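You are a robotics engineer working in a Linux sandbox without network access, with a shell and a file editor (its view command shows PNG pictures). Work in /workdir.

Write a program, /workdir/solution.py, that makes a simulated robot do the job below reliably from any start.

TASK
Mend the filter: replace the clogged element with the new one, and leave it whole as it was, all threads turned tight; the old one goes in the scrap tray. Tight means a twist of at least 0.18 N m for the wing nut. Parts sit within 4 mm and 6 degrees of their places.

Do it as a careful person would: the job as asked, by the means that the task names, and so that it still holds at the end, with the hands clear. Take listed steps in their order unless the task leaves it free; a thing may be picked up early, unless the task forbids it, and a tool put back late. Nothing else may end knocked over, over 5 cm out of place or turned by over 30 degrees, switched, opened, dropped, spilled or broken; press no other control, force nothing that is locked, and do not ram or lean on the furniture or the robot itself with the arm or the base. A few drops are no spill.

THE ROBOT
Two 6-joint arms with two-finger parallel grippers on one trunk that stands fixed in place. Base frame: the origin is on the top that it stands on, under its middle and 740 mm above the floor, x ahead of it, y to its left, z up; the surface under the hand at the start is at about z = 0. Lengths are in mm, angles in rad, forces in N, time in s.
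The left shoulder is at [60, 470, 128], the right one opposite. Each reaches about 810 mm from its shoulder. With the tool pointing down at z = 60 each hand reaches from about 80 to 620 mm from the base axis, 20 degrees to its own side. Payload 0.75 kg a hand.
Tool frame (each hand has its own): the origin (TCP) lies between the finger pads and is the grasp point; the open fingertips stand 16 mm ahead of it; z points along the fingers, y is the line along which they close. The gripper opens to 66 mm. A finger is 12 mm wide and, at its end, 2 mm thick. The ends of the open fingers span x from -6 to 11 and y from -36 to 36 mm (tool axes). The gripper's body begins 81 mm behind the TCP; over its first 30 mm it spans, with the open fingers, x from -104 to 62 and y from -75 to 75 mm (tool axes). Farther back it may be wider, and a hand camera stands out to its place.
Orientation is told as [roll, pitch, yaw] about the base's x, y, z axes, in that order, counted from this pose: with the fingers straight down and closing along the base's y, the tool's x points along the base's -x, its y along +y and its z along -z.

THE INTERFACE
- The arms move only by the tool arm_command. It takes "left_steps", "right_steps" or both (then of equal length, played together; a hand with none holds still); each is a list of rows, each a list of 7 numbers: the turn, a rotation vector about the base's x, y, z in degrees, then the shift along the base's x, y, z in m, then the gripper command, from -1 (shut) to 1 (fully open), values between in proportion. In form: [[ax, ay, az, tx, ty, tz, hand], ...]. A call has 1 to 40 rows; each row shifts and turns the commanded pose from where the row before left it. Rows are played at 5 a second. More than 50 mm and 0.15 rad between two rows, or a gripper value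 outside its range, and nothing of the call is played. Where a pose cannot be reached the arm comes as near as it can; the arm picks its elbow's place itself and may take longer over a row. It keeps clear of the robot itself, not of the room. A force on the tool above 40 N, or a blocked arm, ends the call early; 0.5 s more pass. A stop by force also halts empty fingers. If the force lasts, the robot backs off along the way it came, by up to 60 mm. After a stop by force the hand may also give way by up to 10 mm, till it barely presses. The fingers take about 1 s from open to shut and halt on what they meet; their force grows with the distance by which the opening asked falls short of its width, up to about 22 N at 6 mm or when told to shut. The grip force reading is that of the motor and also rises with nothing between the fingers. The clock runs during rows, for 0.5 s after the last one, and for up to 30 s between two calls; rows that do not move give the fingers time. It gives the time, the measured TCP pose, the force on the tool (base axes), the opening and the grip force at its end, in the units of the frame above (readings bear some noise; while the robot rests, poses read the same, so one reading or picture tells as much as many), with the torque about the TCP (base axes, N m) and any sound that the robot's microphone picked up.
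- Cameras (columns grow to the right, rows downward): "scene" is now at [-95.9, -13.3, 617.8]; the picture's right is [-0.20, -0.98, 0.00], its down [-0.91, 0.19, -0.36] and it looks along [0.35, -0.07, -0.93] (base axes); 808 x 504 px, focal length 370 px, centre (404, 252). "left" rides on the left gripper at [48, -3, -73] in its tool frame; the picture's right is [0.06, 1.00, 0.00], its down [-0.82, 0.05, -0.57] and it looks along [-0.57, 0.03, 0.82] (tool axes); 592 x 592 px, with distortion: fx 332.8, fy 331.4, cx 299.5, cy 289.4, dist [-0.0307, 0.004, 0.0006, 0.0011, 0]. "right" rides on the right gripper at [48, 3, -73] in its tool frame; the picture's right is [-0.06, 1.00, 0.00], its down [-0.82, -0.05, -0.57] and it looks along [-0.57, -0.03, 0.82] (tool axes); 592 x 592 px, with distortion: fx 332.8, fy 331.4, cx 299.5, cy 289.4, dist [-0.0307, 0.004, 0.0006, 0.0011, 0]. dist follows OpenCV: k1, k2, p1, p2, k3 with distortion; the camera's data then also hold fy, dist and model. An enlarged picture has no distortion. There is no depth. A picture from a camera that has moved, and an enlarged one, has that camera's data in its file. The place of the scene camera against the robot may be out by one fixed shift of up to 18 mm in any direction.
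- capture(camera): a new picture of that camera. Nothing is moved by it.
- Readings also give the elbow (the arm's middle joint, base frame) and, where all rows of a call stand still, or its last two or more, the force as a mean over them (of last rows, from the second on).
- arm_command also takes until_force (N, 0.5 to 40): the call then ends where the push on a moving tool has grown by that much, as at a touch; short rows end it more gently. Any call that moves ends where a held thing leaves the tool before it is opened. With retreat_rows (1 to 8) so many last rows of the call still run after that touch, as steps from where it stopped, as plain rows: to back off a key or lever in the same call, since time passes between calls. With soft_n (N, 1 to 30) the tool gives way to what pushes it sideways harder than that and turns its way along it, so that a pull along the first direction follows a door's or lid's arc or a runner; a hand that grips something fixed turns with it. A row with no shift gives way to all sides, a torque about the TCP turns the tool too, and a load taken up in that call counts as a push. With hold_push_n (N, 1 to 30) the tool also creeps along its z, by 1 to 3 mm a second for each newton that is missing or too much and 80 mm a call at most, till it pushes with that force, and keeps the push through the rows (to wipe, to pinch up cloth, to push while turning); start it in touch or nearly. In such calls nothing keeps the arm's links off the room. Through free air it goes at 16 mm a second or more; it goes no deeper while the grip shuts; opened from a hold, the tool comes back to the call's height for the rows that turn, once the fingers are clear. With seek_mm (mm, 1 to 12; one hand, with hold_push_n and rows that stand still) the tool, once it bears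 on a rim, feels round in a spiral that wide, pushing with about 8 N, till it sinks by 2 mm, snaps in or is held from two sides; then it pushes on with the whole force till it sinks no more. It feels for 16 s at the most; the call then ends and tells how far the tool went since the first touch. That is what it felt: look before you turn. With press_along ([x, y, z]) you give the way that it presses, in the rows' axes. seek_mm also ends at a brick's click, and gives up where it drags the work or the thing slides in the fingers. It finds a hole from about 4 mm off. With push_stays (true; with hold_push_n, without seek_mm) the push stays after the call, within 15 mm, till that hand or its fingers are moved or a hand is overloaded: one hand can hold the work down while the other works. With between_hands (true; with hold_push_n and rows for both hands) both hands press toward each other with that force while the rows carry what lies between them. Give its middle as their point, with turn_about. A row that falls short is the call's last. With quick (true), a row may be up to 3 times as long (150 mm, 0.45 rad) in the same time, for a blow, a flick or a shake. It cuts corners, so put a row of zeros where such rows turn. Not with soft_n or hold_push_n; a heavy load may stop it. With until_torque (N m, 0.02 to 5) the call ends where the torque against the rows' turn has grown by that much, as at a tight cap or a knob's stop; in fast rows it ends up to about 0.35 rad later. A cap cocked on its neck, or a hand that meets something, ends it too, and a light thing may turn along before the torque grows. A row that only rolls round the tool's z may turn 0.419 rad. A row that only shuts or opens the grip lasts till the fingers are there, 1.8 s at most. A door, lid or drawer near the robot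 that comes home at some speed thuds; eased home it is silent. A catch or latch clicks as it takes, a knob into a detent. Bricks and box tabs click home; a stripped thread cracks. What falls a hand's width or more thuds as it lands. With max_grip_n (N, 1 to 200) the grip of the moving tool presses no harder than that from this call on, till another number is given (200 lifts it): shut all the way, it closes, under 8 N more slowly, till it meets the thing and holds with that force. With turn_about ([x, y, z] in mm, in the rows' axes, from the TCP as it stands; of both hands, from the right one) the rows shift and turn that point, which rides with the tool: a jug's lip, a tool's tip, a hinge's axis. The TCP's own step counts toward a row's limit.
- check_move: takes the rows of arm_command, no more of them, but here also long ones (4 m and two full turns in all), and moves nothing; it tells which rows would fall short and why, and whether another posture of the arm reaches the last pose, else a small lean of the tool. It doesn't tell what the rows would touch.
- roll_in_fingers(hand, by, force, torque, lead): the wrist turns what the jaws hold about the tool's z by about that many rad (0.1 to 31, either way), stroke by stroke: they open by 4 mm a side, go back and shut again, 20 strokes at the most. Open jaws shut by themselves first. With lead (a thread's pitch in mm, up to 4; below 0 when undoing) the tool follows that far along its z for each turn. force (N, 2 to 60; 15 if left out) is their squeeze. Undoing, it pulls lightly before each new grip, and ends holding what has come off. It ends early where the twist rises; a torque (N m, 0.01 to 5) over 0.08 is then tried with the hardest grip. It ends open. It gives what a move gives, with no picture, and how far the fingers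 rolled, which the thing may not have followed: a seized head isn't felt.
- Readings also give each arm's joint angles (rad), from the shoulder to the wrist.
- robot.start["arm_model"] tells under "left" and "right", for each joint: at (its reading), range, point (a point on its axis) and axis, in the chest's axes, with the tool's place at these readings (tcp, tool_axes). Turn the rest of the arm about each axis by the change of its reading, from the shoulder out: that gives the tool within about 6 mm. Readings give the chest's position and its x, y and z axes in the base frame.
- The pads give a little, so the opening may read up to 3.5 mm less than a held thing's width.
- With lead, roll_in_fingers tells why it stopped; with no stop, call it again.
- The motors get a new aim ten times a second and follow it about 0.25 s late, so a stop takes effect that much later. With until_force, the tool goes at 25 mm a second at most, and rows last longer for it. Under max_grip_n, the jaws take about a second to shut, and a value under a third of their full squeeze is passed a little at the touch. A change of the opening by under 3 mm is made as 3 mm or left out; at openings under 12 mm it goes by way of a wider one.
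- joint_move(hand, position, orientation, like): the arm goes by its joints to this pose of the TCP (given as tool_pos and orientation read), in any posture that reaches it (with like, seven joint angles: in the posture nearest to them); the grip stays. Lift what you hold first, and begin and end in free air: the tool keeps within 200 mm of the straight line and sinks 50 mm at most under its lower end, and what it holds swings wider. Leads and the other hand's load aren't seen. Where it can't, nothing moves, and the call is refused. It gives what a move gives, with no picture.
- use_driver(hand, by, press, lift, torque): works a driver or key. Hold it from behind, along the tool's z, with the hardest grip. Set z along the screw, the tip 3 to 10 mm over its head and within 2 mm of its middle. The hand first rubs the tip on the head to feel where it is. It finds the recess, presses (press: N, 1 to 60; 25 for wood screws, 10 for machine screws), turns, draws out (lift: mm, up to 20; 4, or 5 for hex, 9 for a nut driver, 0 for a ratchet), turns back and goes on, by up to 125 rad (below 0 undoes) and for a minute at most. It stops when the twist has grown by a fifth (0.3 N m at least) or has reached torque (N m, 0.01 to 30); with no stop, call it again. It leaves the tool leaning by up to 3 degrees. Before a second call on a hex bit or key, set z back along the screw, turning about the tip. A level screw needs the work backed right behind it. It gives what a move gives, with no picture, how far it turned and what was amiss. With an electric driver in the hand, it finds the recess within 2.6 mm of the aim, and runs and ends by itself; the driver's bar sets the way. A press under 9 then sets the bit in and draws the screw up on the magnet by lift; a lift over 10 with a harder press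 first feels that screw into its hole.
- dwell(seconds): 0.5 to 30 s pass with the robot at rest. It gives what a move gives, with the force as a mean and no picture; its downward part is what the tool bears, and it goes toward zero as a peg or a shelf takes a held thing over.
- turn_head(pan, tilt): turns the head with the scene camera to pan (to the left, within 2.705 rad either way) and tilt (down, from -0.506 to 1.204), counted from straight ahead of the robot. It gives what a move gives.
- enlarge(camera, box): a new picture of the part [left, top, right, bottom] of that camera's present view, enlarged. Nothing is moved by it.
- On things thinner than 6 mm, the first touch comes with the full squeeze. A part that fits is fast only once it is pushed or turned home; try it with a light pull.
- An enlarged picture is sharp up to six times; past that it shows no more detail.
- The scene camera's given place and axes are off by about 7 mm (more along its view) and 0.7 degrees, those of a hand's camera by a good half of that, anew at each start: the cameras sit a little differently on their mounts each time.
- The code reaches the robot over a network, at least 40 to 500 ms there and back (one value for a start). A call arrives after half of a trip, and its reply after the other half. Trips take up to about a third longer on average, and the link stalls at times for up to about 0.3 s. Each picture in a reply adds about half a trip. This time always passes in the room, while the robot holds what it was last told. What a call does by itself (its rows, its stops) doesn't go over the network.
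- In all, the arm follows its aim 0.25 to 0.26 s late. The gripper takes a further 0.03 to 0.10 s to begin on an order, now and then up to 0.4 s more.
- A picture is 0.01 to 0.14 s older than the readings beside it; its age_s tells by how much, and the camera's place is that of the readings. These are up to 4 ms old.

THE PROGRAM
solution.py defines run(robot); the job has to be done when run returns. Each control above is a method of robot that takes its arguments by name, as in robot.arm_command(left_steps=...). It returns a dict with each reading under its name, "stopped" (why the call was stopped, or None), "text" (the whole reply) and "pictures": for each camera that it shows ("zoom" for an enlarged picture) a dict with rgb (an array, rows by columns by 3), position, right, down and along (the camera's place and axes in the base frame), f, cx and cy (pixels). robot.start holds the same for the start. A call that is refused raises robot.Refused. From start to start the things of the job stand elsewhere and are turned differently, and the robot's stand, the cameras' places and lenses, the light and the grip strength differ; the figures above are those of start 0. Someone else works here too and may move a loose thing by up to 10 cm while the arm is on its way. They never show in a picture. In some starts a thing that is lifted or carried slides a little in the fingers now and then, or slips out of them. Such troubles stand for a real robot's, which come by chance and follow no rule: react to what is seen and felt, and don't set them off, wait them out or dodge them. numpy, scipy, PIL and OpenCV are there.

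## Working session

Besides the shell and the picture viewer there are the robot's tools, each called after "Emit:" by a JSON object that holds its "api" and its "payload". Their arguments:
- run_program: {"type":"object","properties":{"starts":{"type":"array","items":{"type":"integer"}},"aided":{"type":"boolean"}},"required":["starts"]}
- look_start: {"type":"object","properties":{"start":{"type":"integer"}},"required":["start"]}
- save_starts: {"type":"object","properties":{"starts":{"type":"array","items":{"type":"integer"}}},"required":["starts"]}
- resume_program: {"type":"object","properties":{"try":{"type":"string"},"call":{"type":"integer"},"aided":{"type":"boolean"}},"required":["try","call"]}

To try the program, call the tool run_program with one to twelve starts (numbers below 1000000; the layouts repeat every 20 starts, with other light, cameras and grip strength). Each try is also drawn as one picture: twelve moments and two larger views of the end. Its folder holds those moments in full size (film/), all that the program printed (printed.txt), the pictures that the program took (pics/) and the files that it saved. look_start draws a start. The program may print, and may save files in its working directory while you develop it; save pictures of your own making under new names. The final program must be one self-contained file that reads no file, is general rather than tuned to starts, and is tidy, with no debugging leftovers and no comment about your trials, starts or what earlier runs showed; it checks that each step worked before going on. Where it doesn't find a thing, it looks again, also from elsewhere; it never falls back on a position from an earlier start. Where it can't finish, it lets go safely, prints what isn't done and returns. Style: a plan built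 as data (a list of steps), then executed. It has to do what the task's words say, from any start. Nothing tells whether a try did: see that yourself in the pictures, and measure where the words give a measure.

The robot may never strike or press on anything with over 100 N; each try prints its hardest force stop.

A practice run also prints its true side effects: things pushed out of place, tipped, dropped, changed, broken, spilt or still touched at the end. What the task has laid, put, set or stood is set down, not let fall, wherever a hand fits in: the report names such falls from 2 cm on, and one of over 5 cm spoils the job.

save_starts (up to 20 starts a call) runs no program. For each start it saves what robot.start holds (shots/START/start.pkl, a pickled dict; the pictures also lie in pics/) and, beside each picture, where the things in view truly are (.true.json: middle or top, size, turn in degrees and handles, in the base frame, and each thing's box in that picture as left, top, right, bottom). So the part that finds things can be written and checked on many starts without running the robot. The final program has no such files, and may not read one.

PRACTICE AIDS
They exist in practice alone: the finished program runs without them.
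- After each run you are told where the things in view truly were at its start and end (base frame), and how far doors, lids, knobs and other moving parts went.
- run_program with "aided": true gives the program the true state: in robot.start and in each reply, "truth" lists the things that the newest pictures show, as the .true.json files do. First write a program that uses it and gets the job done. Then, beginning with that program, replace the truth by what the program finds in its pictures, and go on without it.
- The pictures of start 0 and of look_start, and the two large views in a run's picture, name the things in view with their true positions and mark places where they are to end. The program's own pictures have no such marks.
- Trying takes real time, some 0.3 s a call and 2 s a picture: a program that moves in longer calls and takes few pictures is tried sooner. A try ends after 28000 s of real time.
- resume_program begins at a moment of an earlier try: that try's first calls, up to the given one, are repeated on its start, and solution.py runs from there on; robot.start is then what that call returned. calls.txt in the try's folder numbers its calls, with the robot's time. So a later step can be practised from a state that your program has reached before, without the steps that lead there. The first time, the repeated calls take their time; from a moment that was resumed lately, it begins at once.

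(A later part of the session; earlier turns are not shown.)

```bash
cd /workdir && cat dev/wrap.py; cat mk.sh; cat tools/tr.sh; ls runs | tail -30; ls dev tools
```

```text
# ================= DEV WRAPPER
import pickle as _pk, sys as _sys, os as _os, time as _time, traceback as _tb, copy as _copy
np.set_printoptions(precision=1, suppress=True, linewidth=200)
exec(open('/workdir/dev/util.py').read())
np.set_printoptions(precision=1, suppress=True, linewidth=200)
import builtins as _bi
_TF = []
def print(*a, **k):
    if not _TF: _TF.append(open('trace.txt', 'w'))
    _bi.print(*a, file=_TF[0], flush=True)
    t = str(a[0]) if a else ''
    if t.startswith(('END', 'Not done', 'Traceback', '!', 'Done')) or (t.startswith('  ') and not t.startswith('    ')): _bi.print(f'[{_D.n}]', *a)
class _D: n = 0; log = []; job = None; k = 0; fits = []; t = 0; truth = {}
class _Robot:
    def __init__(s, r): s.r = r; s.start = r.start; s.Refused = r.Refused
    def __getattr__(s, name):
        def f(**k):
            _D.n += 1
            r = getattr(s.r, name)(**k)
            _D.t = r.get('t', _D.t)
            rec = {a: b for a, b in r.items() if a != 'pictures'}
            rec.update(n=_D.n, name=name, args=k); _D.log.append(rec)
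            for t in r.get('truth') or []:
                if 'centre' in t: _D.truth[t['name']] = (_D.n, t)
            if r.get('stopped') or 'seek_mm' in k or 'out of reach' in r.get('text', ''):
                h = 'left' if 'left_steps' in k or k.get('hand') == 'left' else 'right'
                print(f'    [{_D.n}] STOP', r.get('stopped'), '|', [l for l in r['text'].split('\n') if not l.startswith(('t:', 'left', 'right', 'chest', 'head', 'stopped'))], r.get(h + '_tool_pos'), r.get(h + '_contact_force'), r.get(h + '_moment'))
            return r
        return f
_locate = locate
_TN = {'wing nut': 'wing nut', 'cover': 'filter cover', 'spring': 'hold-down spring', 'new element': 'new element', 'clogged element': 'clogged element'}
def _truth(name):
    n, t = _D.truth.get(_TN.get(name, name), (None, None))
    return '' if t is None else f"TRUE[{n}] {t['centre'][:2]} z{t['foot_top_z']} yaw{t['yaw']} tilt{t['tilt']}"
def locate(view, bodies, own, starts, doubt, slack, pivot):
    t0 = _time.time()
    pose, share = _locate(view, bodies, own, starts, doubt, slack, pivot)
    fr = _sys._getframe(1)
    while fr.f_code.co_name in ('<genexpr>', 'best_of'): fr = fr.f_back
    who = fr.f_code.co_name; part = fr.f_locals.get('part') or (fr.f_locals['self'].held if who == 'see_load' else None)
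    part = part or next((p for p in _D.job.bench.parts.values() if p.shape is bodies[own][0]), None)
    name = part.name if part is not None and who != 'pin' else ''
    d = pose(pivot) - starts[0](pivot)
    print(f'    [{_D.n}] {_D.t:.0f}s {who} {name} share {share:.2f} moved {d} at {pose.p} tilt {np.degrees(pose.z[:2]) if pose.tilt < 30 or pose.tilt > 150 else round(pose.tilt)} yaw {np.degrees(pose.yaw):.0f}', _truth(name), f'({_time.time()-t0:.1f}s)')
    B = list(bodies); B[own] = (B[own][0], pose); _D.k += 1
    _os.makedirs('dbg', exist_ok=True)
    im = overlay(view, B, [own]); cv2.putText(im, f'{_D.n} {who} {name} {share:.2f}', (3, 18), 0, 0.6, (255, 255, 0), 2)
    cv2.imwrite(f'dbg/{_D.n:04d}_{_D.k:03d}_{who}.jpg', im[..., ::-1], [1, 88])
    _D.fits.append(dict(n=_D.n, who=who, name=name, cam=(view.camera.R, view.camera.p), gains=view.gains, own=own, doubt=doubt, slack=slack, pivot=pivot,
        starts=[(s.R, s.p) for s in starts], pose=(pose.R, pose.p), share=share,
        bodies=[([(s.points.astype(np.float32), s.colour, s.weight, s.facing) for s in S], (P.R, P.p)) for S, P in bodies]))
    return pose, share
def _trace(cls, name, after=None):
    f = getattr(cls, name)
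    def g(self, *a, **k):
        r = f(self, *a, **k)
        if after: after(self, a, k, r)
        return r
    setattr(cls, name, g)
def _show(h, what):
    print(f'    [{_D.n}] {_D.t:.0f}s {what} {h.side[0]} at {h.pose.p} yaw {np.degrees(h.pose.yaw):.0f} J6 {h.joints[5]:.2f} o {h.opening} F {h.reading("contact_force")} M {h.reading("moment").tolist()}',
          f'load {h.load.p} {np.degrees(h.load.z[:2])}' if h.held else '', 'off', h.offset, 'sag', (h.sag * 1000).round().astype(int))
_trace(Hand, 'settle', lambda s, a, k, r: _show(s, f'settle miss {s.pose.p - a[0].p}'))
_trace(Hand, 'touch_down', lambda s, a, k, r: _show(s, f'touch_down {r}'))
_trace(Hand, 'ease_to', lambda s, a, k, r: _show(s, f'ease_to {r} miss {s.pose.p - a[0].p}'))
_trace(Hand, 'set_opening', lambda s, a, k, r: _show(s, f'opening'))
_trace(Job, 'cross', lambda s, a, k, r: _show(a[0], f'cross miss {a[0].pose.p - a[1].p}'))
_trace(Hand, 'roll', lambda s, a, k, r: _show(s, f'roll {a[0]:.1f} {r}'))
_trace(Hand, 'turn_on', lambda s, a, k, r: print(f'    [{_D.n}] turn_on J6 {s.joints[5]:.3f} M {s.twist} o {s.opening}'))
_trace(Job, 'twist_home', lambda s, a, k, r: print(f'! twist_home {r} M {a[0].twist} friction {a[1]:.2f}'))
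_trace(Bench, 'route', lambda s, a, k, r: a[1] is a[0].pose and print('    route', a[0].name, a[1].p, f'tilt {a[1].tilt:.0f} yaw {np.degrees(a[1].yaw):.0f}', a[2] and a[2].p, r and (r.hand.side, r.lean, round(np.degrees(r.pose.yaw)))))
_trace(Bench, 'landing', lambda s, a, k, r: print('    landing', k, r and (r[0], a[0].lean, round(np.degrees(r[1].yaw)))))
_init = Job.__init__
def _i(self, robot): _init(self, robot); _D.job = self
Job.__init__ = _i
_carry = carry_out
def _snap(job):
    H = [{k: v for k, v in h.__dict__.items() if k in ('lens', 'lens_share', 'gains', 'skew', 'offset', 'in_hand', 'gripped', 'lean', 'knows_filter', 'resting', 'sag', 'command', 'command_known', 'grip')} for h in job.hands]
    enc = lambda v: ('POSE', v.R, v.p) if isinstance(v, Pose) else v
    return dict(hands=[{k: _copy.deepcopy(enc(v)) for k, v in h.items()} for h in H], held=[h.held and h.held.name for h in job.hands],
        bench={k: _copy.deepcopy(enc(v)) for k, v in job.bench.__dict__.items() if k in ('filter', 'tray', 'leaflet', 'head', 'scene_shift', 'gains', 'taken_spots')},
        parts={n: {k: _copy.deepcopy(enc(v)) for k, v in p.__dict__.items() if k in ('place', 'pose')} for n, p in job.bench.parts.items()},
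        state={k: v for k, v in job.link.state.items() if k != 'pictures'})
_D.snaps = {}
def carry_out(job, action, names, **kw):
    k = [i for i, s in enumerate(PLAN) if s[1] is action and s[2] == names][0]
    print(f'=== STEP {k} at call {_D.n}, t={_D.t}'); _D.snaps[k] = (_D.n, _snap(job))
    return _carry(job, action, names, **kw)
def restore(robot, run_name, step):
    """A job in the state that an earlier run had before a step."""
    S = _pk.load(open(f'/workdir/runs/{run_name}/snaps.pkl', 'rb')); n, s = S['snaps'][step]; _D.n = n
    start = dict(s['state']); start['pictures'] = S['pictures']; start.update({k: v for k, v in robot.start.items() if k != 'pictures'})
    robot.start = start
    job = Job(robot); dec = lambda v: Pose(v[1], v[2]) if isinstance(v, tuple) and len(v) == 3 and isinstance(v[0], str) else v
    for h, d, held in zip(job.hands, s['hands'], s['held']):
        h.__dict__.update({k: dec(v) for k, v in d.items()}); h.held = held and job.bench.parts[held]
    job.bench.__dict__.update({k: dec(v) for k, v in s['bench'].items()})
    for n, d in s['parts'].items(): job.bench.parts[n].__dict__.update({k: dec(v) for k, v in d.items()})
    for p in job.bench.parts.values():
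        if p.pose is None: p.place = None
    if S['overview']:
        v = View.__new__(View); v.__dict__.update(S['overview']); v.rgb = v.rgb.astype(np.float32); v.camera = Pose(*v.camera); job.bench.overview = v
    return job
_run = run
def run(robot):
    r = _Robot(robot); t0 = _time.time(); c0 = _time.process_time()
    try: (dev_run if 'dev_run' in globals() else _run)(r)
    except Exception: print(_tb.format_exc())
    finally:
        print(f'END calls {_D.n} sim {_D.t} real {_time.time()-t0:.0f} cpu {_time.process_time()-c0:.0f}')
        _pk.dump(_D.log, open('log.pkl', 'wb')); _pk.dump(_D.fits, open('fits.pkl', 'wb'))
        ov = _D.job and _D.job.bench.overview
        _D.job and _D.snaps.setdefault('end', (_D.n, _snap(_D.job)))
        _pk.dump(dict(snaps=_D.snaps, pictures=r.start.get('pictures'), overview=ov and {**ov.__dict__, 'rgb': ov.rgb.astype(np.float16), 'camera': (ov.camera.R, ov.camera.p)}), open('snaps.pkl', 'wb'))
#!/bin/sh
# mk.sh            -> final program;  mk.sh dev [extra.py] -> with the logging wrapper
cd /workdir
if [ "$1" = dev ]; then cat src/*.py dev/wrap.py $2 > solution.py; else cat src/*.py > solution.py; fi
python3 -c "import ast;ast.parse(open('solution.py').read())" && wc -l solution.py
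#!/bin/sh
# tr.sh run from to [grep -v pattern]
awk -v a=$2 -v b=$3 '{ if (match($0,/\[[0-9]+\]/)) n=substr($0,RSTART+1,RLENGTH-2)+0; if (n>=a && n<=b) print }' /workdir/runs/$1/trace.txt | grep -v "${4:-zzzz}" | sed -e 's/ sag \[.*//' -e 's/ (0\.[0-9]s)//' -e 's/  */ /g' -e "s/the force on the tool changed by as much as was asked; the commanded pose now lies on the row's line, as far along as the tool got/UF/" -e 's/stopped in //' | cut -c1-${W:-210}
014_start8
014_start9
015_start7
016_start7
017_start0
017_start10
017_start12
017_start13
017_start14
017_start19
017_start2
017_start4
017_start5
017_start6
017_start8
017_start9
018_start6
018_start8
019_start0
019_start1
019_start12
019_start13
019_start15
019_start16
019_start19
019_start2
019_start3
019_start4
019_start7
019_start9
dev:
an.py
an2.py
an3.py
an4.py
an5.py
an6.py
arm_old.py
ba0.pkl
ba0.py
bot0.py
c1.pkl
c1.py
c2.pkl
c2.py
c3.pkl
c3.py
e1.py
e10.py
e2.py
e3.py
e4.py
e5.py
e6.py
e7.py
e8.py
e9.py
env.py
hand0.py
kin.py
lib0.py
m1.py
models0.py
plan.py
t1.py
t2.py
t3.py
t4.py
t5.py
util.py
wrap.py
x_lean.py
x_survey.py
x_tq.py

tools:
lg.py
mont.py
tr.sh
```

```bash
cd /workdir && W=230 sh tools/tr.sh 019_start4 125 260
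```

```text
 [127] 226s ease_to True miss [ 0.3 -0.8 3.2] l at [242.6 -6.9 180.8] yaw -95 J6 -0.48 o 16.8 F [-2. 1.8 -4. ] M [-0.01, -0.02, 0.07] off [-0.2 -1. -6.1]
 [129] 227s see_load wing nut share 0.63 moved [-0.7 -0.1 -0.1] at [-0.9 -0.2 16.7] tilt [-0. 0.3] yaw -90 TRUE[129] [250.0, -1.0] z[172.0, 196.0] yaw85.0 tilt0
 [129] 227s see_load wing nut share 0.68 moved [-0.6 -0.2 -0.5] at [-0.5 -0.5 16.3] tilt [-1.3 1.1] yaw -90 TRUE[129] [250.0, -1.0] z[172.0, 196.0] yaw85.0 tilt0
 landing {'onward': True} (array([100., 80., 0.]), 0, -75)
 [130] 232s cross miss [ 0.5 -1.8 2.3] l at [100.3 79.2 101.3] yaw -75 J6 0.10 o 16.8 F [ 0.1 -1.3 1.5] M [0.04, -0.01, -0.01] load [100.4 78.1 84.6] [0.4 0.5] off [-0.2 -1. -6.1]
 [131] 232s see_load wing nut share 0.49 moved [ 0.3 -0.1 -0.2] at [-0.7 -0.4 16.5] tilt [0.1 1. ] yaw -90 TRUE[131] [111.0, 87.0] z[86.0, 110.0] yaw104.0 tilt1
 [131] 232s see_load wing nut share 0.54 moved [-0.7 -0.3 -0. ] at [-1.1 -0.6 16.8] tilt [0.6 1.7] yaw -90 TRUE[131] [111.0, 87.0] z[86.0, 110.0] yaw104.0 tilt1
 [132] 234s settle miss [-0.1 -1. 1.4] l at [99.7 80. 34.4] yaw -75 J6 0.08 o 16.8 F [ 0.1 -1.4 1.7] M [0.04, -0.04, 0.06] load [99.8 78.9 17.7] [0.4 0.4] off [-0.2 -1. -6.1]
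 [133] STOP row 11 (left hand): UF | [] [99.9, 82.1, 20.8] [0.6, -0.1, 0.2] [-0.07, -0.03, -0.03]
 [134] STOP row 3 (left hand): UF | [] [99.8, 83.1, 20.6] [-0.3, 1.1, 0.3] [-0.07, -0.02, 0.0]
 [134] 239s touch_down True l at [99.6 82.1 14.5] yaw -76 J6 0.08 o 16.8 F [-0.3 1.1 0.3] M [-0.07, -0.02, 0.0] load [99.8 81.3 -2.2] [ 0.1 -0.4] off [-0.2 -1. -6.1]
 [135] 241s opening l at [100.3 82.1 14.4] yaw -76 J6 0.08 o 66.0 F [-0.4 -0.2 0.3] M [0.02, 0.01, -0.04] load [100.5 81.2 -2.3] [-0.1 -0.3] off [-0.2 -1. -6.1]
 [138] 244s sight wing nut share 0.75 moved [-0.5 0.4 -1. ] at [99.2 81.2 -1. ] tilt [0.6 1.5] yaw 15 TRUE[138] [109.0, 89.0] z[0.0, 24.0] yaw103.0 tilt0
take the cover off
=== STEP 3 at call 138, t=244.5
 route cover [242.4 -6.4 76. ] tilt 0 yaw 0 None ('left', 0, -75)
 [139] 249s cross miss [ 0.7 0.2 -0.7] l at [243.1 -6.1 212.3] yaw -75 J6 -0.12 o 66.0 F [-4.1 10.2 -4.6] M [-0.03, -0.04, 0.05] off [-0.2 -1. -5.1]
 [140] 249s pin share 0.83 moved [0.4 4. 2.9] at [242.8 -4.2 2.9] tilt [0.1 1.5] yaw -1 
 [140] 249s sight cover share 0.70 moved [-0.3 -3.6 -1. ] at [242.3 -8.7 75.1] tilt [-0.3 -2.1] yaw -1 TRUE[140] [250.0, 0.0] z[76.0, 144.0] yaw-90.0 tilt0
 [141] 252s settle miss [ 0. -0.3 -0.8] l at [242.5 -6.7 168.3] yaw -75 J6 -0.15 o 66.0 F [ 3.7 -11. 2.7] M [0.05, 0.02, 0.03] off [-0.7 -8.7 -8.1]
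 [142] 252s pin share 0.90 moved [-0.3 -4.1 -1.9] at [242.3 -8.9 -1.9] tilt [-0.1 -1.4] yaw 1 
 [142] 252s sight cover share 0.61 moved [-0. -0.7 1.2] at [242.5 -6.9 76.3] tilt [-0.1 -0.3] yaw -3 TRUE[142] [250.0, 0.0] z[76.0, 144.0] yaw-90.0 tilt0
 [146] 259s settle miss [-0.9 0.1 -1.2] l at [241.5 -6.3 145.2] yaw -75 J6 -0.14 o 66.0 F [ 0.3 -0.9 2.5] M [0.08, 0.05, -0.05] off [-0.1 -2.2 -6.3]
 [147] 259s pin share 0.91 moved [-0.2 -0.5 -0.2] at [242.2 -6.7 -0.2] tilt [-0. -0.1] yaw 0 
 [147] 259s sight cover share 0.57 moved [ 0. -0.6 -0. ] at [242.6 -6.9 76.3] tilt [-0.2 -0.2] yaw 2 TRUE[147] [250.0, 0.0] z[76.0, 144.0] yaw-90.0 tilt0
 [147] 259s settle miss [-0.7 0.7 -1. ] l at [241.7 -5.7 145.3] yaw -75 J6 -0.14 o 66.0 F [ 0.3 -0.9 2.5] M [0.08, 0.05, -0.05] off [ 0.1 -1.6 -6.2]
 [148] 262s opening l at [241.3 -4.5 141.3] yaw -75 J6 -0.14 o 32.7 F [ 0.9 -1. 3.6] M [0.09, -0.04, -0.01] off [ 0.1 -1.6 -6.2]
 [150] 266s see_load cover share 0.68 moved [-1.3 -0.2 0.8] at [-3.9 0. 65.7] tilt [ 0.2 -0.3] yaw -77 TRUE[150] [249.0, -2.0] z[167.0, 235.0] yaw-88.0 tilt0
 [150] 266s see_load cover share 0.69 moved [-1.4 -0.2 0.8] at [-3.9 0. 65.8] tilt [ 0.1 -0.3] yaw -77 TRUE[150] [249.0, -2.0] z[167.0, 235.0] yaw-88.0 tilt0
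 landing {'onward': True} (array([ 40., 200., 0.]), 0, -90)
 [151] STOP row 20 (left hand): the held thing left the tool; the commanded pose is now the measured one | ['heard: thud'] [39.4, 205.3, 153.4] [-0.2, -0.9, 3.3] [0.05, -0.01, 0.07]
 the cover has slipped out of the fingers
 [152] 274s opening l at [ 39.6 203.9 147.1] yaw -90 J6 0.02 o 66.0 F [-0.7 1.8 -0.7] M [0.01, 0.03, 0.01] off [ 0.1 -1.6 -6.2]
 [155] 282s cross miss [-1.7 0.3 1.6] l at [208.5 431.2 345.4] yaw -45 J6 -0.59 o 66.0 F [-3.1 -0.1 -4. ] M [-0.02, -0.01, 0.09] off [ 0.1 -1.6 -6.2]
 [157] 282s search_stud cover share 0.75 moved [ 0.1 -0.2 -0.4] at [242.6 -6.4 -0.4] tilt [-0.1 -0.1] yaw 0 TRUE[151] [-7.0, 334.0] z[-2.0, 72.0] yaw154.0 tilt177
 [157] 282s search_stud cover share 0.01 moved [-2.1 -0.7 -0.7] at [240.4 -7. 75.3] tilt [-0. -0.1] yaw 1 TRUE[151] [-7.0, 334.0] z[-2.0, 72.0] yaw154.0 tilt177
 [159] 282s search_table cover share 0.37 moved [-1.1 -6.3 14.3] at [-10.2 323.9 14.3] tilt [-1.3 0.7] yaw -15 TRUE[151] [-7.0, 334.0] z[-2.0, 72.0] yaw154.0 tilt177
 [159] 282s search_table cover share 0.29 moved [-10.6 10.6 8.2] at [-13.6 295.9 47.3] tilt 90 yaw 84 TRUE[151] [-7.0, 334.0] z[-2.0, 72.0] yaw154.0 tilt177
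 [160] 282s search_table cover share 0.05 moved [-9.1 13.4 0.4] at [-111.9 -11.2 0.4] tilt [-0. -0.] yaw -2 TRUE[151] [-7.0, 334.0] z[-2.0, 72.0] yaw154.0 tilt177
 [160] 282s search_table cover share 0.24 moved [15.1 -6.3 -0.6] at [-72.9 14.5 39. ] tilt 91 yaw -94 TRUE[151] [-7.0, 334.0] z[-2.0, 72.0] yaw154.0 tilt177
 [163] 288s search_stud cover share 0.74 moved [-3.6 -3.3 -0.7] at [239. -9.6 -0.7] tilt [-0.1 -0. ] yaw -0 TRUE[151] [-7.0, 334.0] z[-2.0, 72.0] yaw154.0 tilt177
 [163] 288s search_stud cover share 0.02 moved [-1.6 -0. -0.3] at [240.9 -6.5 75.7] tilt [-0.1 0.1] yaw 0 TRUE[151] [-7.0, 334.0] z[-2.0, 72.0] yaw154.0 tilt177
 [165] 288s search_table cover share 0.04 moved [-16.2 7.7 3. ] at [-129.2 33.5 3. ] tilt [0. 0.2] yaw 0 TRUE[151] [-7.0, 334.0] z[-2.0, 72.0] yaw154.0 tilt177
 [165] 288s search_table cover share 0.20 moved [-26.2 -21.4 2.4] at [-108.7 46.1 41.5] tilt 90 yaw -114 TRUE[151] [-7.0, 334.0] z[-2.0, 72.0] yaw154.0 tilt177
 [166] 288s search_table cover share 0.71 moved [-19.3 14.4 9.4] at [-11.5 324.7 9.4] tilt [0.1 0. ] yaw 1 TRUE[151] [-7.0, 334.0] z[-2.0, 72.0] yaw154.0 tilt177
 [166] 288s search_table cover share 0.37 moved [-38.7 -8.5 -4.1] at [ -4.8 345.1 34.9] tilt 90 yaw -108 TRUE[151] [-7.0, 334.0] z[-2.0, 72.0] yaw154.0 tilt177
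 [167] 288s search_table cover share 0.05 moved [22.9 1.8 0.4] at [-134.4 35.2 0.4] tilt [0.1 0.3] yaw -3 TRUE[151] [-7.0, 334.0] z[-2.0, 72.0] yaw154.0 tilt177
 [167] 288s search_table cover share 0.24 moved [ -4.2 -19.6 2.4] at [-133. 56.4 41.3] tilt 90 yaw -112 TRUE[151] [-7.0, 334.0] z[-2.0, 72.0] yaw154.0 tilt177
 [170] 296s search_stud cover share 0.77 moved [-1.7 3.4 -1.1] at [240.7 -2.7 -1.1] tilt [ 0.1 -0.2] yaw -0 TRUE[151] [-7.0, 334.0] z[-2.0, 72.0] yaw154.0 tilt177
 [170] 296s search_stud cover share 0.02 moved [-2.3 -0.5 -0.7] at [240.2 -6.8 75.3] tilt [-0.1 -0.1] yaw 2 TRUE[151] [-7.0, 334.0] z[-2.0, 72.0] yaw154.0 tilt177
 [172] 296s search_table cover share 0.41 moved [-2.1 -4.6 13.2] at [-11.6 327.4 13.2] tilt [-0.9 0.9] yaw -15 TRUE[151] [-7.0, 334.0] z[-2.0, 72.0] yaw154.0 tilt177
 [172] 296s search_table cover share 0.28 moved [-5.2 10.3 7.9] at [-22.2 301.3 46.9] tilt 90 yaw 66 TRUE[151] [-7.0, 334.0] z[-2.0, 72.0] yaw154.0 tilt177
 [173] 304s cross miss [ 0.2 -0.2 -0.4] r at [214. -79.3 289.6] yaw 69 J6 -0.00 o 66.0 F [-2.1 -8.7 -5.1] M [0.06, -0.01, -0.1] off [ 0.1 -1.6 -6.2]
 [175] 304s search_stud cover share 0.06 moved [-10. -14.6 -7.2] at [232.3 -21.1 -7.2] tilt [0.1 0.1] yaw -2 TRUE[151] [-7.0, 334.0] z[-2.0, 72.0] yaw154.0 tilt177
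 [175] 304s search_stud cover share 0.08 moved [-3.3 -0.5 -0.5] at [238.9 -6.8 75.5] tilt [ 0.5 -0.1] yaw -1 TRUE[151] [-7.0, 334.0] z[-2.0, 72.0] yaw154.0 tilt177
 [177] 311s cross miss [-0.6 -0.2 0.4] r at [213.2 -79.3 290.4] yaw 143 J6 -1.30 o 66.0 F [1.8 5.3 3.4] M [0.07, -0.03, -0.08] off [ 0.1 -1.6 -6.2]
 [179] 311s search_stud cover share 0.09 moved [ 15. -13.4 -4.4] at [257.6 -20.4 -4.4] tilt [-0.1 0.5] yaw -2 TRUE[151] [-7.0, 334.0] z[-2.0, 72.0] yaw154.0 tilt177
 [179] 311s search_stud cover share 0.03 moved [-1.9 2.3 0.2] at [240.7 -4. 76.2] tilt [-0.4 -0.1] yaw -0 TRUE[151] [-7.0, 334.0] z[-2.0, 72.0] yaw154.0 tilt177
 [181] 311s search_table cover share 0.43 moved [-8.9 20.5 -6.9] at [ 38.2 316.4 -6.9] tilt [-1.3 0.2] yaw 2 TRUE[151] [-7.0, 334.0] z[-2.0, 72.0] yaw154.0 tilt177
 [181] 311s search_table cover share 0.36 moved [ -4.6 6.1 -10. ] at [ 14.9 277.2 28.8] tilt 90 yaw 33 TRUE[151] [-7.0, 334.0] z[-2.0, 72.0] yaw154.0 tilt177
 [182] 319s cross miss [ 0.3 -1.1 1.1] r at [214.1 -80.2 291.1] yaw -142 J6 -2.60 o 66.0 F [0.6 3.5 1.2] M [-0.02, 0.04, -0.09] off [ 0.1 -1.6 -6.2]
 [184] 319s search_stud cover share 0.98 moved [ 30.7 -14.7 -2.4] at [275.9 -25. -2.3] tilt [-2.3 3.2] yaw -2 TRUE[151] [-7.0, 334.0] z[-2.0, 72.0] yaw154.0 tilt177
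 [184] 319s search_stud cover share 0.04 moved [ 3.2 -2. -1. ] at [245.7 -8.2 75. ] tilt [-0.1 -0.2] yaw -1 TRUE[151] [-7.0, 334.0] z[-2.0, 72.0] yaw154.0 tilt177
 [187] 332s cross miss [ 2.2 2.3 -2. ] r at [216. -76.8 288. ] yaw -6 J6 1.30 o 66.0 F [-1.3 -2.3 -2.8] M [0.06, -0.03, 0.05] off [ 0.1 -1.6 -6.2]
 [189] 332s search_stud cover share 0.05 moved [-13.7 -18.7 -5. ] at [229.1 -25.3 -5. ] tilt [-0.2 0.2] yaw -2 TRUE[151] [-7.0, 334.0] z[-2.0, 72.0] yaw154.0 tilt177
 [189] 332s search_stud cover share 0.06 moved [-0.6 3.5 1.6] at [242.1 -3.2 77.7] tilt [-0.5 0.6] yaw -9 TRUE[151] [-7.0, 334.0] z[-2.0, 72.0] yaw154.0 tilt177
 [191] 339s cross miss [ 0.3 -1.3 1.6] r at [214.1 -80.4 291.6] yaw -81 J6 2.60 o 66.0 F [1.3 1.6 0. ] M [0.07, 0.04, 0.13] off [ 0.1 -1.6 -6.2]
 [193] 339s search_stud cover share 0.97 moved [ 31.5 -16.8 -3.7] at [277. -27.8 -3.5] tilt [-2.5 3.8] yaw -3 TRUE[151] [-7.0, 334.0] z[-2.0, 72.0] yaw154.0 tilt177
 [193] 339s search_stud cover share 0.18 moved [-3.1 -1.8 -1.9] at [240.4 -8.2 74.1] tilt [-1.8 0. ] yaw 1 TRUE[151] [-7.0, 334.0] z[-2.0, 72.0] yaw154.0 tilt177
 [195] 348s cross miss [-5.1 -0.3 3.7] r at [ 205.1 -434.2 347.5] yaw 45 J6 -0.53 o 66.0 F [-0.3 0.6 -3.7] M [0.06, -0.05, -0.06] off [ 0.1 -1.6 -6.2]
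 [196] 352s cross miss [-1.5 -0.2 -1. ] l at [208.7 77.6 289. ] yaw -69 J6 -0.01 o 66.0 F [-3. 6.3 -5.5] M [-0.03, 0.06, 0.03] off [ 0.1 -1.6 -6.2]
 [198] 352s search_stud cover share 0.93 moved [-2.5 3. -0.4] at [239.9 -2.7 -0.4] tilt [-0. -0.5] yaw -1 TRUE[151] [-7.0, 334.0] z[-2.0, 72.0] yaw154.0 tilt177
 [198] 352s search_stud cover share 0.05 moved [-0.6 0.7 1.6] at [242.1 -5.6 77.6] tilt [-0.3 -0.1] yaw -2 TRUE[151] [-7.0, 334.0] z[-2.0, 72.0] yaw154.0 tilt177
 [200] 360s cross miss [ 1. -0.2 2.3] l at [211.2 77.6 292.3] yaw 6 J6 1.29 o 66.0 F [ 0. 1. -2.9] M [-0.05, -0.06, -0.06] off [ 0.1 -1.6 -6.2]
 [202] 360s search_stud cover share 0.94 moved [-4.6 5.6 -1.2] at [237.3 1. -1.2] tilt [ 0.5 -1.5] yaw -1 TRUE[151] [-7.0, 334.0] z[-2.0, 72.0] yaw154.0 tilt177
 [202] 360s search_stud cover share 0.03 moved [-0.8 0.5 0.6] at [241.8 -5.9 76.6] tilt [-0.2 0. ] yaw 1 TRUE[151] [-7.0, 334.0] z[-2.0, 72.0] yaw154.0 tilt177
 [204] 366s cross miss [ 0.3 -1.6 -1.9] l at [210.5 76.2 288.1] yaw 80 J6 2.58 o 66.0 F [ 0.5 -2.7 3.2] M [0.02, -0.05, -0.05] off [ 0.1 -1.6 -6.2]
 [206] 366s search_stud cover share 0.96 moved [-7.3 3.5 -0.5] at [233.3 -1.8 -0.4] tilt [ 1.5 -0.9] yaw -1 TRUE[151] [-7.0, 334.0] z[-2.0, 72.0] yaw154.0 tilt177
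 [206] 366s search_stud cover share 0.21 moved [-2.1 1.7 -4.6] at [240.7 -5.4 71.4] tilt [-0.6 1.3] yaw 0 TRUE[151] [-7.0, 334.0] z[-2.0, 72.0] yaw154.0 tilt177
 [208] 366s search_table cover share 0.05 moved [-25.9 11.2 -8.4] at [366.7 83.3 -8.4] tilt [-0.2 0.1] yaw -7 TRUE[151] [-7.0, 334.0] z[-2.0, 72.0] yaw154.0 tilt177
 [208] 366s search_table cover share 0.04 moved [23.2 -9.1 13.7] at [381.7 60.7 52.7] tilt 90 yaw 3 TRUE[151] [-7.0, 334.0] z[-2.0, 72.0] yaw154.0 tilt177
 [210] 380s cross miss [0.7 1. 0.2] l at [210.9 78.8 290.2] yaw -143 J6 -1.31 o 66.0 F [ 2.4 -4.5 3.1] M [0.05, 0.05, 0.05] off [ 0.1 -1.6 -6.2]
 [212] 380s search_stud cover share 0.94 moved [-4.2 -0.2 1.1] at [237.6 -6.6 1.1] tilt [0.5 0. ] yaw -1 TRUE[151] [-7.0, 334.0] z[-2.0, 72.0] yaw154.0 tilt177
 [212] 380s search_stud cover share 0.06 moved [0. 1.2 1.8] at [242.5 -5.3 77.8] tilt [-0.1 0.3] yaw -1 TRUE[151] [-7.0, 334.0] z[-2.0, 72.0] yaw154.0 tilt177
 [214] 387s cross miss [ 0.2 -1.8 -0.7] l at [210.4 76. 289.3] yaw 142 J6 -2.61 o 66.0 F [-2.5 3.7 -1.7] M [0.1, 0.03, 0.05] off [ 0.1 -1.6 -6.2]
 [216] 387s search_stud cover share 0.98 moved [-7. 0.9 1.1] at [233.6 -5.2 1.1] tilt [ 1.5 -0.2] yaw -1 TRUE[151] [-7.0, 334.0] z[-2.0, 72.0] yaw154.0 tilt177
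 [216] 387s search_stud cover share 0.21 moved [ 0.1 2.4 -6. ] at [242.3 -5.7 70. ] tilt [0.4 3. ] yaw -0 TRUE[151] [-7.0, 334.0] z[-2.0, 72.0] yaw154.0 tilt177
 [218] 387s search_table cover share 0.24 moved [ 4.8 -9.4 13.9] at [-26. 334.8 13.9] tilt [ 0.4 -0. ] yaw 10 TRUE[151] [-7.0, 334.0] z[-2.0, 72.0] yaw154.0 tilt177
 [218] 387s search_table cover share 0.42 moved [-16.1 8.7 0.6] at [ -7.4 316.6 39.7] tilt 90 yaw 127 TRUE[151] [-7.0, 334.0] z[-2.0, 72.0] yaw154.0 tilt177
take the spring off
=== STEP 4 at call 218, t=387.1
 route spring [242.4 -6.4 106. ] tilt 0 yaw 0 None ('right', 0, 75)
 [219] 398s cross miss [-6. 0.9 3.1] l at [204.2 431.8 346.9] yaw -45 J6 -0.58 o 66.0 F [-0.4 -1.1 -3.8] M [0.06, -0.08, -0.01] off [ 0.1 -1.6 -6.2]
 [220] 403s cross miss [ 3.7 -0.4 -6.1] r at [246.1 -6.8 221.9] yaw 75 J6 -0.12 o 66.0 F [ -4.2 -10.5 -4.5] M [0.03, -0.02, -0.1] off [ 0.1 -1.6 -6.2]
 [221] 403s find_lens share 0.82 moved [-0. -0.1 0.2] at [246.2 -6.9 222.1] tilt [-0.7 -0.4] yaw 75 
 [222] 403s pin share 0.95 moved [26.6 -6.4 -1.6] at [273.7 -16.4 -1.4] tilt [-3.9 3.1] yaw -2 
 [222] 403s sight spring share 0.77 moved [-0.2 -0.7 0.7] at [242.3 -7. 106.7] tilt [-0.2 0.1] yaw -2 
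 [224] 409s settle miss [ 1.5 -0. -1.4] r at [243.9 -6.4 147.2] yaw 75 J6 -0.07 o 66.0 F [ 5.5 11.3 2.1] M [-0.04, 0.04, 0.07] off [-16. -4. -3.3]
 [225] 409s pin share 0.95 moved [ 0.2 0.4 -0.6] at [243.3 -5.2 -0.6] tilt [-0.5 -0.6] yaw 1 
 [225] 409s sight spring share 0.74 moved [-0.1 -0.2 0.3] at [242.4 -6.5 107. ] tilt [-0.2 0. ] yaw 4 
 [226] 411s settle miss [-0.3 0.3 0.2] r at [242.1 -6. 125.7] yaw 75 J6 -0.08 o 66.0 F [3.4 9.3 2. ] M [-0.04, 0.06, -0.08] off [-15.5 -3.6 -2.6]
 [227] 411s pin share 0.93 moved [-0.4 0.2 -0.3] at [242.1 -6.1 -0.3] tilt [-0. -0.] yaw 0 
 [227] 411s sight spring share 0.73 moved [-0. 0.1 -0.5] at [242.4 -6.3 106.4] tilt [-0. 0.1] yaw 0 
 [227] 411s settle miss [0.1 0.1 1. ] r at [242.5 -6.3 125.9] yaw 75 J6 -0.08 o 66.0 F [3.4 9.3 2. ] M [-0.04, 0.06, -0.08] off [-15.1 -3.9 -2.4]
 [228] 414s opening r at [241.3 -7.6 124.6] yaw 75 J6 -0.08 o 28.1 F [ 2.3 5.1 -0.3] M [-0.06, -0.04, -0.11] off [-15.1 -3.9 -2.4]
 [230] 417s see_load spring share 0.73 moved [0.2 0.4 0.6] at [-1.4 0.4 18.8] tilt [ 0.4 -0. ] yaw 75 
 [230] 417s see_load spring share 0.73 moved [0.2 0.4 0.7] at [-1.4 0.4 18.9] tilt [ 0.8 -0.1] yaw 75 
 landing {'onward': True} (array([ 240., -180., 0.]), 0, 60)
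 [231] 422s cross miss [ 0.5 -0.9 0.5] r at [ 240.2 -182.2 99.5] yaw 60 J6 0.04 o 27.1 F [0.8 0.9 2.8] M [-0.05, 0.07, 0.08] load [ 240.6 -180.8 80.7] [-0.3 -0.5] off [-15.1 -3.9 -2.4]
 [232] 422s see_load spring share 0.70 moved [-1.1 -0.2 0.8] at [-2.5 0.1 19.6] tilt [0.2 0.6] yaw 75 
 [232] 422s see_load spring share 0.74 moved [-0.9 0.1 1.3] at [-2.3 -0.1 19.5] tilt [-0.2 1.1] yaw 75 
 [233] 425s settle miss [-0.5 0.5 -0. ] r at [ 238.4 -181.7 33.7] yaw 60 J6 0.07 o 27.1 F [ 1. -0.1 1.8] M [-0.02, 0.1, 0.07] load [ 239.7 -179.5 14.1] [-0.8 0. ] off [-15.1 -3.9 -2.4]
 [234] STOP row 9 (right hand): UF | [] [253.0, -181.2, 20.9] [-1.6, -2.7, 0.8] [0.08, -0.05, 0.07]
 [235] STOP row 4 (right hand): UF | [] [253.3, -179.9, 20.5] [0.5, 0.1, 0.3] [0.13, 0.02, 0.0]
 [235] 429s touch_down True r at [ 238.2 -183.8 18.1] yaw 60 J6 0.07 o 27.1 F [0.5 0.1 0.3] M [0.13, 0.02, 0.0] load [ 239.3 -181.7 -1.5] [-0.4 0.3] off [-15.1 -3.9 -2.4]
 [236] 431s opening r at [ 238.1 -183.9 18.1] yaw 60 J6 0.07 o 66.0 F [-0.7 -0.9 -0.3] M [0.01, 0.02, 0.0] load [ 239.2 -181.8 -1.5] [-0.4 0.3] off [-15.1 -3.9 -2.4]
 [239] 434s sight spring share 0.82 moved [ 0.5 -1.2 -0.9] at [ 239.6 -182.8 -0.9] tilt [ 0.8 -0.1] yaw -17 
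put the clogged element in the scrap tray
=== STEP 5 at call 239, t=434.3
 [240] 440s cross miss [-2.3 0. 0.2] r at [ 192.7 -436.2 348.7] yaw 45 J6 -0.45 o 66.0 F [-2.5 0.1 -5.9] M [0.01, -0.09, -0.06] off [-15.1 -3.9 -1.5]
 [243] 442s search_table share 0.76 moved [ 2.6 -2.5 -3.2] at [243.8 260.7 -3.2] tilt [-0.2 -0.3] yaw 0 
 route clogged element [242.4 -6.4 40. ] tilt 0 yaw 0 [243.8 260.7 4. ] ('left', 0, -75)
 [244] 448s cross miss [-0.8 -1.4 -5.8] l at [241.6 -7.8 207.2] yaw -75 J6 -0.12 o 66.0 F [-3.4 9.5 -3.7] M [-0.04, -0.02, 0.07] off [ 0.1 -1.6 -6.2]
 [245] 448s pin share 0.94 moved [0.3 0.8 0.3] at [242.6 -4.8 0.3] tilt [ 0.1 -0.7] yaw -1 
 [245] 448s sight clogged element share 0.59 moved [-1.7 2. 2.5] at [239.7 -3.1 42.5] tilt [ 1.9 -2.2] yaw 1 
 [247] 453s settle miss [ 0.2 -0.1 -1.4] l at [242.7 -6.5 133.2] yaw -75 J6 -0.15 o 66.0 F [ 0. 0.7 -2.4] M [-0.04, -0.02, -0.05] off [-0.5 -0.8 -6.4]
 [248] 453s pin share 0.91 moved [-0.3 -0.5 -1.5] at [242. -7. -1.5] tilt [0.1 0.1] yaw 1 
 [248] 453s sight clogged element share 0.58 moved [-1. 1.9 -1.3] at [240.9 -3.4 41.2] tilt [ 0.9 -1.9] yaw 2 
 [249] 456s settle miss [-0.3 -0.2 -0.7] l at [242.1 -6.6 102.5] yaw -75 J6 -0.14 o 66.0 F [ 0.2 -0.5 2.5] M [0.06, 0.02, -0.05] off [-0.4 -0.5 -5. ]
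 [250] 456s pin share 0.86 moved [ 0.3 -0.4 0. ] at [242.8 -6.8 0. ] tilt [-0.1 -0. ] yaw 0 
 [250] 456s sight clogged element share 0.48 moved [-0.9 2.5 0.2] at [240.7 -2.9 41.5] tilt [ 1.4 -1.6] yaw -4 
 [250] 456s settle miss [-0.5 0.2 -1. ] l at [241.9 -6.1 102.5] yaw -75 J6 -0.14 o 66.0 F [ 0.2 -0.5 2.5] M [0.06, 0.02, -0.05] off [-0.6 -0. -5. ]
 [251] 459s opening l at [241.2 -6.3 100.7] yaw -75 J6 -0.14 o 55.0 F [ 2.5 -4.4 7.6] M [0.17, 0.24, -0.11] off [-0.6 -0. -5. ]
 [253] 464s see_load clogged element share 0.51 moved [-1.4 0.1 2.4] at [-2.2 0.4 61.6] tilt [ 0.5 -0.6] yaw -72 
 [253] 464s see_load clogged element share 0.55 moved [-2.3 0.1 3.1] at [-3.7 0.5 62.3] tilt [ 1.6 -0.7] yaw -72 
 [254] 470s cross miss [-0.2 0.7 -0.2] l at [243.6 261.4 145.8] yaw -45 J6 0.00 o 55.0 F [-0.1 -0.6 1.1] M [0.04, 0.03, -0.01] load [244.2 260.6 86.6] [-0.3 0.5] off [-0.6 -0. -5. ]
 [255] 470s see_load clogged element share 0.66 moved [-1.7 0.1 2.8] at [-2.6 0.4 62. ] tilt [ 0.7 -0.4] yaw -72 
 [255] 470s see_load clogged element share 0.67 moved [-1.7 0.2 2.8] at [-2.7 0.5 62. ] tilt [ 0.8 -0.5] yaw -72 
 [255] 470s scrap clogged element share 0.95 moved [ 0. 1.1 -4. ] at [244.1 261.9 -4. ] tilt [-0.4 -0. ] yaw 1 
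 [256] 472s settle miss [-0.4 0.4 0.6] l at [242.4 263.6 122.6] yaw -45 J6 -0.01 o 55.0 F [-0.1 -2.3 1.6] M [0.04, 0.03, 0.05] load [243.8 262.2 60.6] [-0.1 0. ] off [-0.6 -0. -5. ]
 [257] 474s settle miss [ 0.5 -0.8 -0.4] l at [242.9 262.5 80. ] yaw -45 J6 -0.01 o 55.0 F [ 0.6 -0.6 1.9] M [0.05, 0.04, 0.08] load [244.9 260.7 18. ] [-0.6 0.4] off [-0.6 -0. -5. ]
 [258] STOP row 10 (left hand): UF | [] [243.2, 263.0, 68.0] [1.3, 0.6, 0.5] [-0.03, -0.09, 0.05]
 [259] STOP row 3 (left hand): UF | [] [242.6, 263.5, 67.7] [-0.6, 0.3, 0.1] [0.0, -0.17, 0.02]
 [259] 478s touch_down True l at [242. 263.5 62.7] yaw -46 J6 -0.02 o 55.0 F [-0.6 0.3 0.1] M [0.0, -0.17, 0.02] load [244.3 261.8 0.7] [-0.9 0.3] off [-0.6 -0. -5. ]
 [260] 480s opening l at [241.8 263.6 62.7] yaw -46 J6 -0.02 o 66.0 F [2.2 0.2 0.2] M [-0.09, -0.04, 0.01] load [244.1 261.9 0.7] [-0.9 0.3] off [-0.6 -0. -5. ]
```

```bash
cd /workdir && W=230 sh tools/tr.sh 019_start7 125 150; echo ......; W=230 sh tools/tr.sh 019_start7 270 300
```

```text
 [126] 175s ease_to True miss [-0.1 0.2 1.2] l at [210.3 3.8 180.1] yaw -94 J6 -0.37 o 16.6 F [-1.5 5. -3.8] M [-0.04, -0.06, 0.08] off [ 4.7 -4. -2.1]
 [128] 177s see_load wing nut share 0.72 moved [-0.6 -0.1 -0.6] at [-1.1 -0.1 17.6] tilt [0. 0.2] yaw 90 TRUE[128] [200.0, 1.0] z[170.0, 194.0] yaw-94.0 tilt0
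 [128] 177s see_load wing nut share 0.77 moved [-0.9 -0.1 -0.6] at [-1. -0.3 17.7] tilt [-2. 1.] yaw 90 TRUE[128] [200.0, 1.0] z[170.0, 194.0] yaw-94.0 tilt0
 landing {'onward': True} (array([ 40., 120., 0.]), 0, -75)
 [129] 180s cross miss [0.6 1.2 0.3] l at [ 40.4 122.3 99.3] yaw -75 J6 0.35 o 16.6 F [ 0.3 -1.3 2.3] M [0.09, -0.02, -0.06] load [ 40.6 121.1 81.6] [0.2 0.4] off [ 4.7 -4. -2.1]
 [130] 180s see_load wing nut share 0.63 moved [ 0.3 0. -0.3] at [-0.9 -0.2 17.4] tilt [0.1 0.7] yaw 89 TRUE[130] [27.0, 118.0] z[84.0, 108.0] yaw-74.0 tilt1
 [130] 180s see_load wing nut share 0.63 moved [-0.4 -0.1 -0.8] at [-1. -0.2 17.5] tilt [0.3 0.7] yaw 89 TRUE[130] [27.0, 118.0] z[84.0, 108.0] yaw-74.0 tilt1
 [131] 182s settle miss [-0.1 -0.8 2.2] l at [ 39.7 120. 35.2] yaw -75 J6 0.35 o 16.6 F [ 0.9 -0.9 2.2] M [0.08, 0.0, -0.02] load [ 39.7 119.1 17.8] [0.7 0.2] off [ 4.7 -4. -2.1]
 [132] STOP row 12 (left hand): UF | [] [34.5, 123.9, 16.7] [-0.8, 0.7, -0.8] [-0.1, 0.05, 0.03]
 [133] STOP row 3 (left hand): UF | [] [34.5, 123.9, 16.7] [0.3, 0.8, -0.1] [-0.08, 0.03, 0.01]
 [133] 186s touch_down True l at [ 39.2 119.9 14.6] yaw -75 J6 0.36 o 16.6 F [ 0.3 0.8 -0.1] M [-0.08, 0.03, 0.01] load [ 39.2 119. -2.8] [0.7 0.2] off [ 4.7 -4. -2.1]
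 [134] 188s opening l at [ 42.1 119.9 15. ] yaw -75 J6 0.36 o 65.9 F [ 1.1 -0.3 -0.3] M [0.04, -0.08, 0.02] load [ 42.1 119. -2.4] [0.7 0.1] off [ 4.7 -4. -2.1]
 [137] 191s sight wing nut share 0.86 moved [-0.1 0.9 -0.1] at [ 39.2 119.8 -0.1] tilt [0.9 1. ] yaw -165 TRUE[137] [26.0, 116.0] z[0.0, 24.0] yaw-75.0 tilt0
take the cover off
=== STEP 3 at call 137, t=190.7
 route cover [210.1 3.1 76. ] tilt 0 yaw 0 None ('left', 0, -75)
 [138] 195s cross miss [-0.5 -0.2 -2.2] l at [209.6 2.9 210.8] yaw -75 J6 -0.03 o 65.9 F [-2.8 8.7 -3.9] M [-0.04, -0.08, 0.13] off [ 4.7 -4. -2. ]
 [139] 195s pin share 0.93 moved [0.5 1. 0.4] at [210.3 4.2 0.4] tilt [ 0.2 -0.1] yaw 0 
 [139] 195s sight cover share 0.65 moved [-0.5 -0.2 0.9] at [210. 3.1 76.9] tilt [-0.6 -0.3] yaw -4 TRUE[139] [200.0, 0.0] z[76.0, 144.0] yaw-90.0 tilt0
 [140] 197s settle miss [ 1.8 -0.7 -0.6] l at [211.9 2.4 170.3] yaw -75 J6 -0.04 o 65.9 F [ 2.7 -10. 2.2] M [0.05, -0.04, 0.05] off [ 3.6 -4.9 -2.5]
 [141] 197s pin share 0.95 moved [-0.4 -0.1 -0.1] at [210. 2.9 -0.1] tilt [-0.2 0.1] yaw 0 
 [141] 197s sight cover share 0.58 moved [-0.3 -0.6 -0.6] at [210.1 2.7 76.4] tilt [-0.4 -0.2] yaw 0 TRUE[141] [200.0, 0.0] z[76.0, 144.0] yaw-90.0 tilt0
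 [142] 198s settle miss [ 0.2 -0.2 -0.2] l at [210.3 2.9 146.2] yaw -75 J6 -0.03 o 65.9 F [ 4.3 -10.2 1.6] M [0.05, -0.04, -0.07] off [ 4.3 -5. -2.3]
 [143] 198s pin share 0.92 moved [ 0. 0.1 -0.4] at [210.2 3.1 -0.4] tilt [-0. 0.1] yaw 0 
 [143] 198s sight cover share 0.61 moved [-0.4 -0.6 -0.1] at [209.9 2.6 76.3] tilt [-0.3 -0.2] yaw 10 TRUE[143] [200.0, 0.0] z[76.0, 144.0] yaw-90.0 tilt0
 [143] 198s settle miss [ 0.2 -0.6 0.2] l at [210.3 2.6 146.6] yaw -75 J6 -0.03 o 65.9 F [ 4.3 -10.2 1.6] M [0.05, -0.04, -0.07] off [ 4.3 -5.3 -1.9]
 [144] 200s opening l at [209.6 2.5 146.8] yaw -75 J6 -0.03 o 33.4 F [ 4. -8.8 1. ] M [0.18, -0.03, -0.07] off [ 4.3 -5.3 -1.9]
 [146] 204s see_load cover share 0.72 moved [-0.8 -0. 3.9] at [-0. 0.3 74.3] tilt [-0.6 -0.6] yaw -85 TRUE[146] [199.0, 0.0] z[163.0, 232.0] yaw-92.0 tilt0
 [146] 204s see_load cover share 0.73 moved [-0.8 -0. 4. ] at [-0. 0.3 74.5] tilt [-0.6 -0.5] yaw -87 TRUE[146] [199.0, 0.0] z[163.0, 232.0] yaw-92.0 tilt0
 landing {'onward': True} (array([400., 240., 0.]), 0, -30)
 [147] 209s cross miss [-0.8 -0.6 -0.8] l at [398.9 239.6 154.1] yaw -30 J6 0.08 o 33.4 F [-0.6 0.2 -0.1] M [0.0, -0.04, -0.04] load [399.1 239.7 79.7] [ 0.2 -0.6] off [ 4.3 -5.3 -1.9]
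 [148] 209s see_load cover share 0.76 moved [ 0.3 -0.1 -0.3] at [ 0.5 0.1 74. ] tilt [-0.9 -0.4] yaw -85 TRUE[148] [394.0, 240.0] z[80.0, 149.0] yaw-47.0 tilt1
 [148] 209s see_load cover share 0.77 moved [-0.4 -0.2 3.6] at [ 0.5 0. 74.1] tilt [-0.9 -0.3] yaw -85 TRUE[148] [394.0, 240.0] z[80.0, 149.0] yaw-47.0 tilt1
 [149] 211s settle miss [-0.7 -0.8 0.6] l at [399.4 239.4 89.3] yaw -30 J6 0.09 o 33.4 F [ 0.4 -0.6 0.9] M [0.04, 0.03, -0.07] load [398.8 239.6 15.2] [ 0.7 -0.7] off [ 4.3 -5.3 -1.9]
 [150] STOP row 10 (left hand): UF | [] [395.8, 245.1, 75.6] [-0.6, 1.2, -0.4] [-0.13, -0.08, -0.02]
......
 [270] 381s pin share 0.94 moved [ 0. 0.2 -0.1] at [210.1 3.5 -0.1] tilt [ 0. -0.1] yaw 0 
 [270] 381s see_load spring share 0.75 moved [-0. 0. 0.1] at [ 0.6 0.3 19.2] tilt [-0.2 0.3] yaw 92 TRUE[270] [200.0, 0.0] z[164.0, 180.0] yaw-81.0 tilt1
 [270] 381s see_load spring share 0.78 moved [0.9 0.3 0.1] at [ 1. 0.3 19.3] tilt [-4.5 -0.2] yaw 93 TRUE[270] [200.0, 0.0] z[164.0, 180.0] yaw-81.0 tilt1
 [281] 396s ease_to True miss [0.4 0.9 2.7] r at [211. 4.5 123.9] yaw 75 J6 -0.04 o 27.3 F [1.8 9.5 2.5] M [-0.08, -0.01, 0.09] load [210.5 4.1 104.7] [-0.2 -0.1] off [14.3 -2.4 -2.3]
 [282] 397s opening r at [210.8 4.2 122. ] yaw 75 J6 -0.03 o 65.9 F [2.1 7.3 0. ] M [-0.03, -0.01, 0.06] load [210.3 3.8 102.8] [-0.2 -0.1] off [14.3 -2.4 -2.3]
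 [284] 399s pin share 0.93 moved [ 0.1 -0.4 -0.2] at [210.3 2.7 -0.2] tilt [-0.1 0. ] yaw 0 
 [284] 399s sight spring share 0.74 moved [0.4 0.6 0.8] at [210.6 3.8 106.8] tilt [-0.2 -0.6] yaw 0 TRUE[284] [201.0, 1.0] z[106.0, 122.0] yaw-81.0 tilt0
put the cover back
=== STEP 8 at call 284, t=398.9
 route cover [400.1 240.1 0. ] tilt 0 yaw 59 [210.1 3.1 76. ] ('left', 0, -30)
 [285] 404s cross miss [-6.1 -2.4 7.4] r at [ 218.2 -436.9 355.3] yaw 45 J6 -0.56 o 65.9 F [-1. 2.4 -3.9] M [-0.03, -0.07, -0.14] off [14.4 -2.1 -2.1]
 [286] 408s cross miss [ 0.7 3.8 -1.7] l at [400.8 243.9 121.3] yaw -30 J6 0.08 o 65.9 F [-4.3 3.9 0.3] M [-0.02, 0.1, -0.06] off [ 4.7 -4. 0.7]
 [287] 408s sight cover share 0.82 moved [0.7 1.5 3.4] at [400.8 241.8 3.4] tilt [ 0. -0.3] yaw 60 TRUE[287] [395.0, 240.0] z[0.0, 68.0] yaw-47.0 tilt0
 [289] 411s settle miss [-0.4 -0.9 0.2] l at [400.4 240.5 94.2] yaw -30 J6 0.09 o 65.9 F [-5.8 3.7 -1.5] M [-0.01, -0.07, -0.06] off [ 4.7 -4. -2.7]
 [290] 411s sight cover share 0.80 moved [-0.1 -0.3 -0.4] at [400.8 241.2 -0.4] tilt [-0.2 -0.2] yaw 56 TRUE[290] [395.0, 240.0] z[0.0, 68.0] yaw-47.0 tilt0
 [291] 413s settle miss [-0.5 0.4 -0.2] l at [400.1 241.4 69.8] yaw -30 J6 0.08 o 65.9 F [-0.5 0.2 2.4] M [0.02, 0.05, 0.03] off [ 4.7 -4. -2.3]
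 [292] 413s sight cover share 0.75 moved [-0.1 0.3 -0.2] at [400.7 241.4 -0.2] tilt [-0.4 -0.1] yaw 55 TRUE[292] [395.0, 240.0] z[0.0, 68.0] yaw-47.0 tilt0
 [292] 413s settle miss [-0.2 0.1 -0. ] l at [400.1 241.4 70. ] yaw -30 J6 0.08 o 65.9 F [-0.5 0.2 2.4] M [0.02, 0.05, 0.03] off [ 4.7 -4. -2.1]
 [293] 414s opening l at [400.3 241.2 69.3] yaw -30 J6 0.08 o 33.4 F [-0.7 -0.8 3. ] M [0.2, -0.11, -0.01] off [ 4.7 -4. -2.1]
 [295] 416s see_load cover share 0.78 moved [-0.9 -0.2 0.9] at [-0.9 -0.2 70.2] tilt [ 0.1 -0.1] yaw -85 TRUE[295] [394.0, 241.0] z[30.0, 99.0] yaw-47.0 tilt0
 [295] 416s see_load cover share 0.78 moved [-0.9 -0.2 0.9] at [-0.9 -0.1 70.2] tilt [ 0.1 -0.2] yaw -85 TRUE[295] [394.0, 241.0] z[30.0, 99.0] yaw-47.0 tilt0
 [296] 422s cross miss [-1.9 3.3 1.9] l at [208.2 6.4 249.9] yaw -75 J6 -0.04 o 33.4 F [ 0. -0.8 -1.9] M [0.05, 0.0, 0.09] load [208. 5.5 179.7] [0. 0.1] off [ 4.7 -4. -2.1]
 [297] 422s pin share 0.88 moved [0.6 0.2 2.7] at [210.5 3.6 2.7] tilt [ 0.1 -0.3] yaw 1 
 [297] 422s see_load cover share 0.71 moved [0.1 0.1 0.3] at [-0.5 0. 70.4] tilt [-0.3 -0.3] yaw -86 TRUE[297] [198.0, 3.0] z[180.0, 248.0] yaw-92.0 tilt0
 [297] 422s see_load cover share 0.72 moved [-0.8 -0.1 1.2] at [-0.5 0. 70.5] tilt [-0.4 -0.3] yaw -86 TRUE[297] [198.0, 3.0] z[180.0, 248.0] yaw-92.0 tilt0
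```

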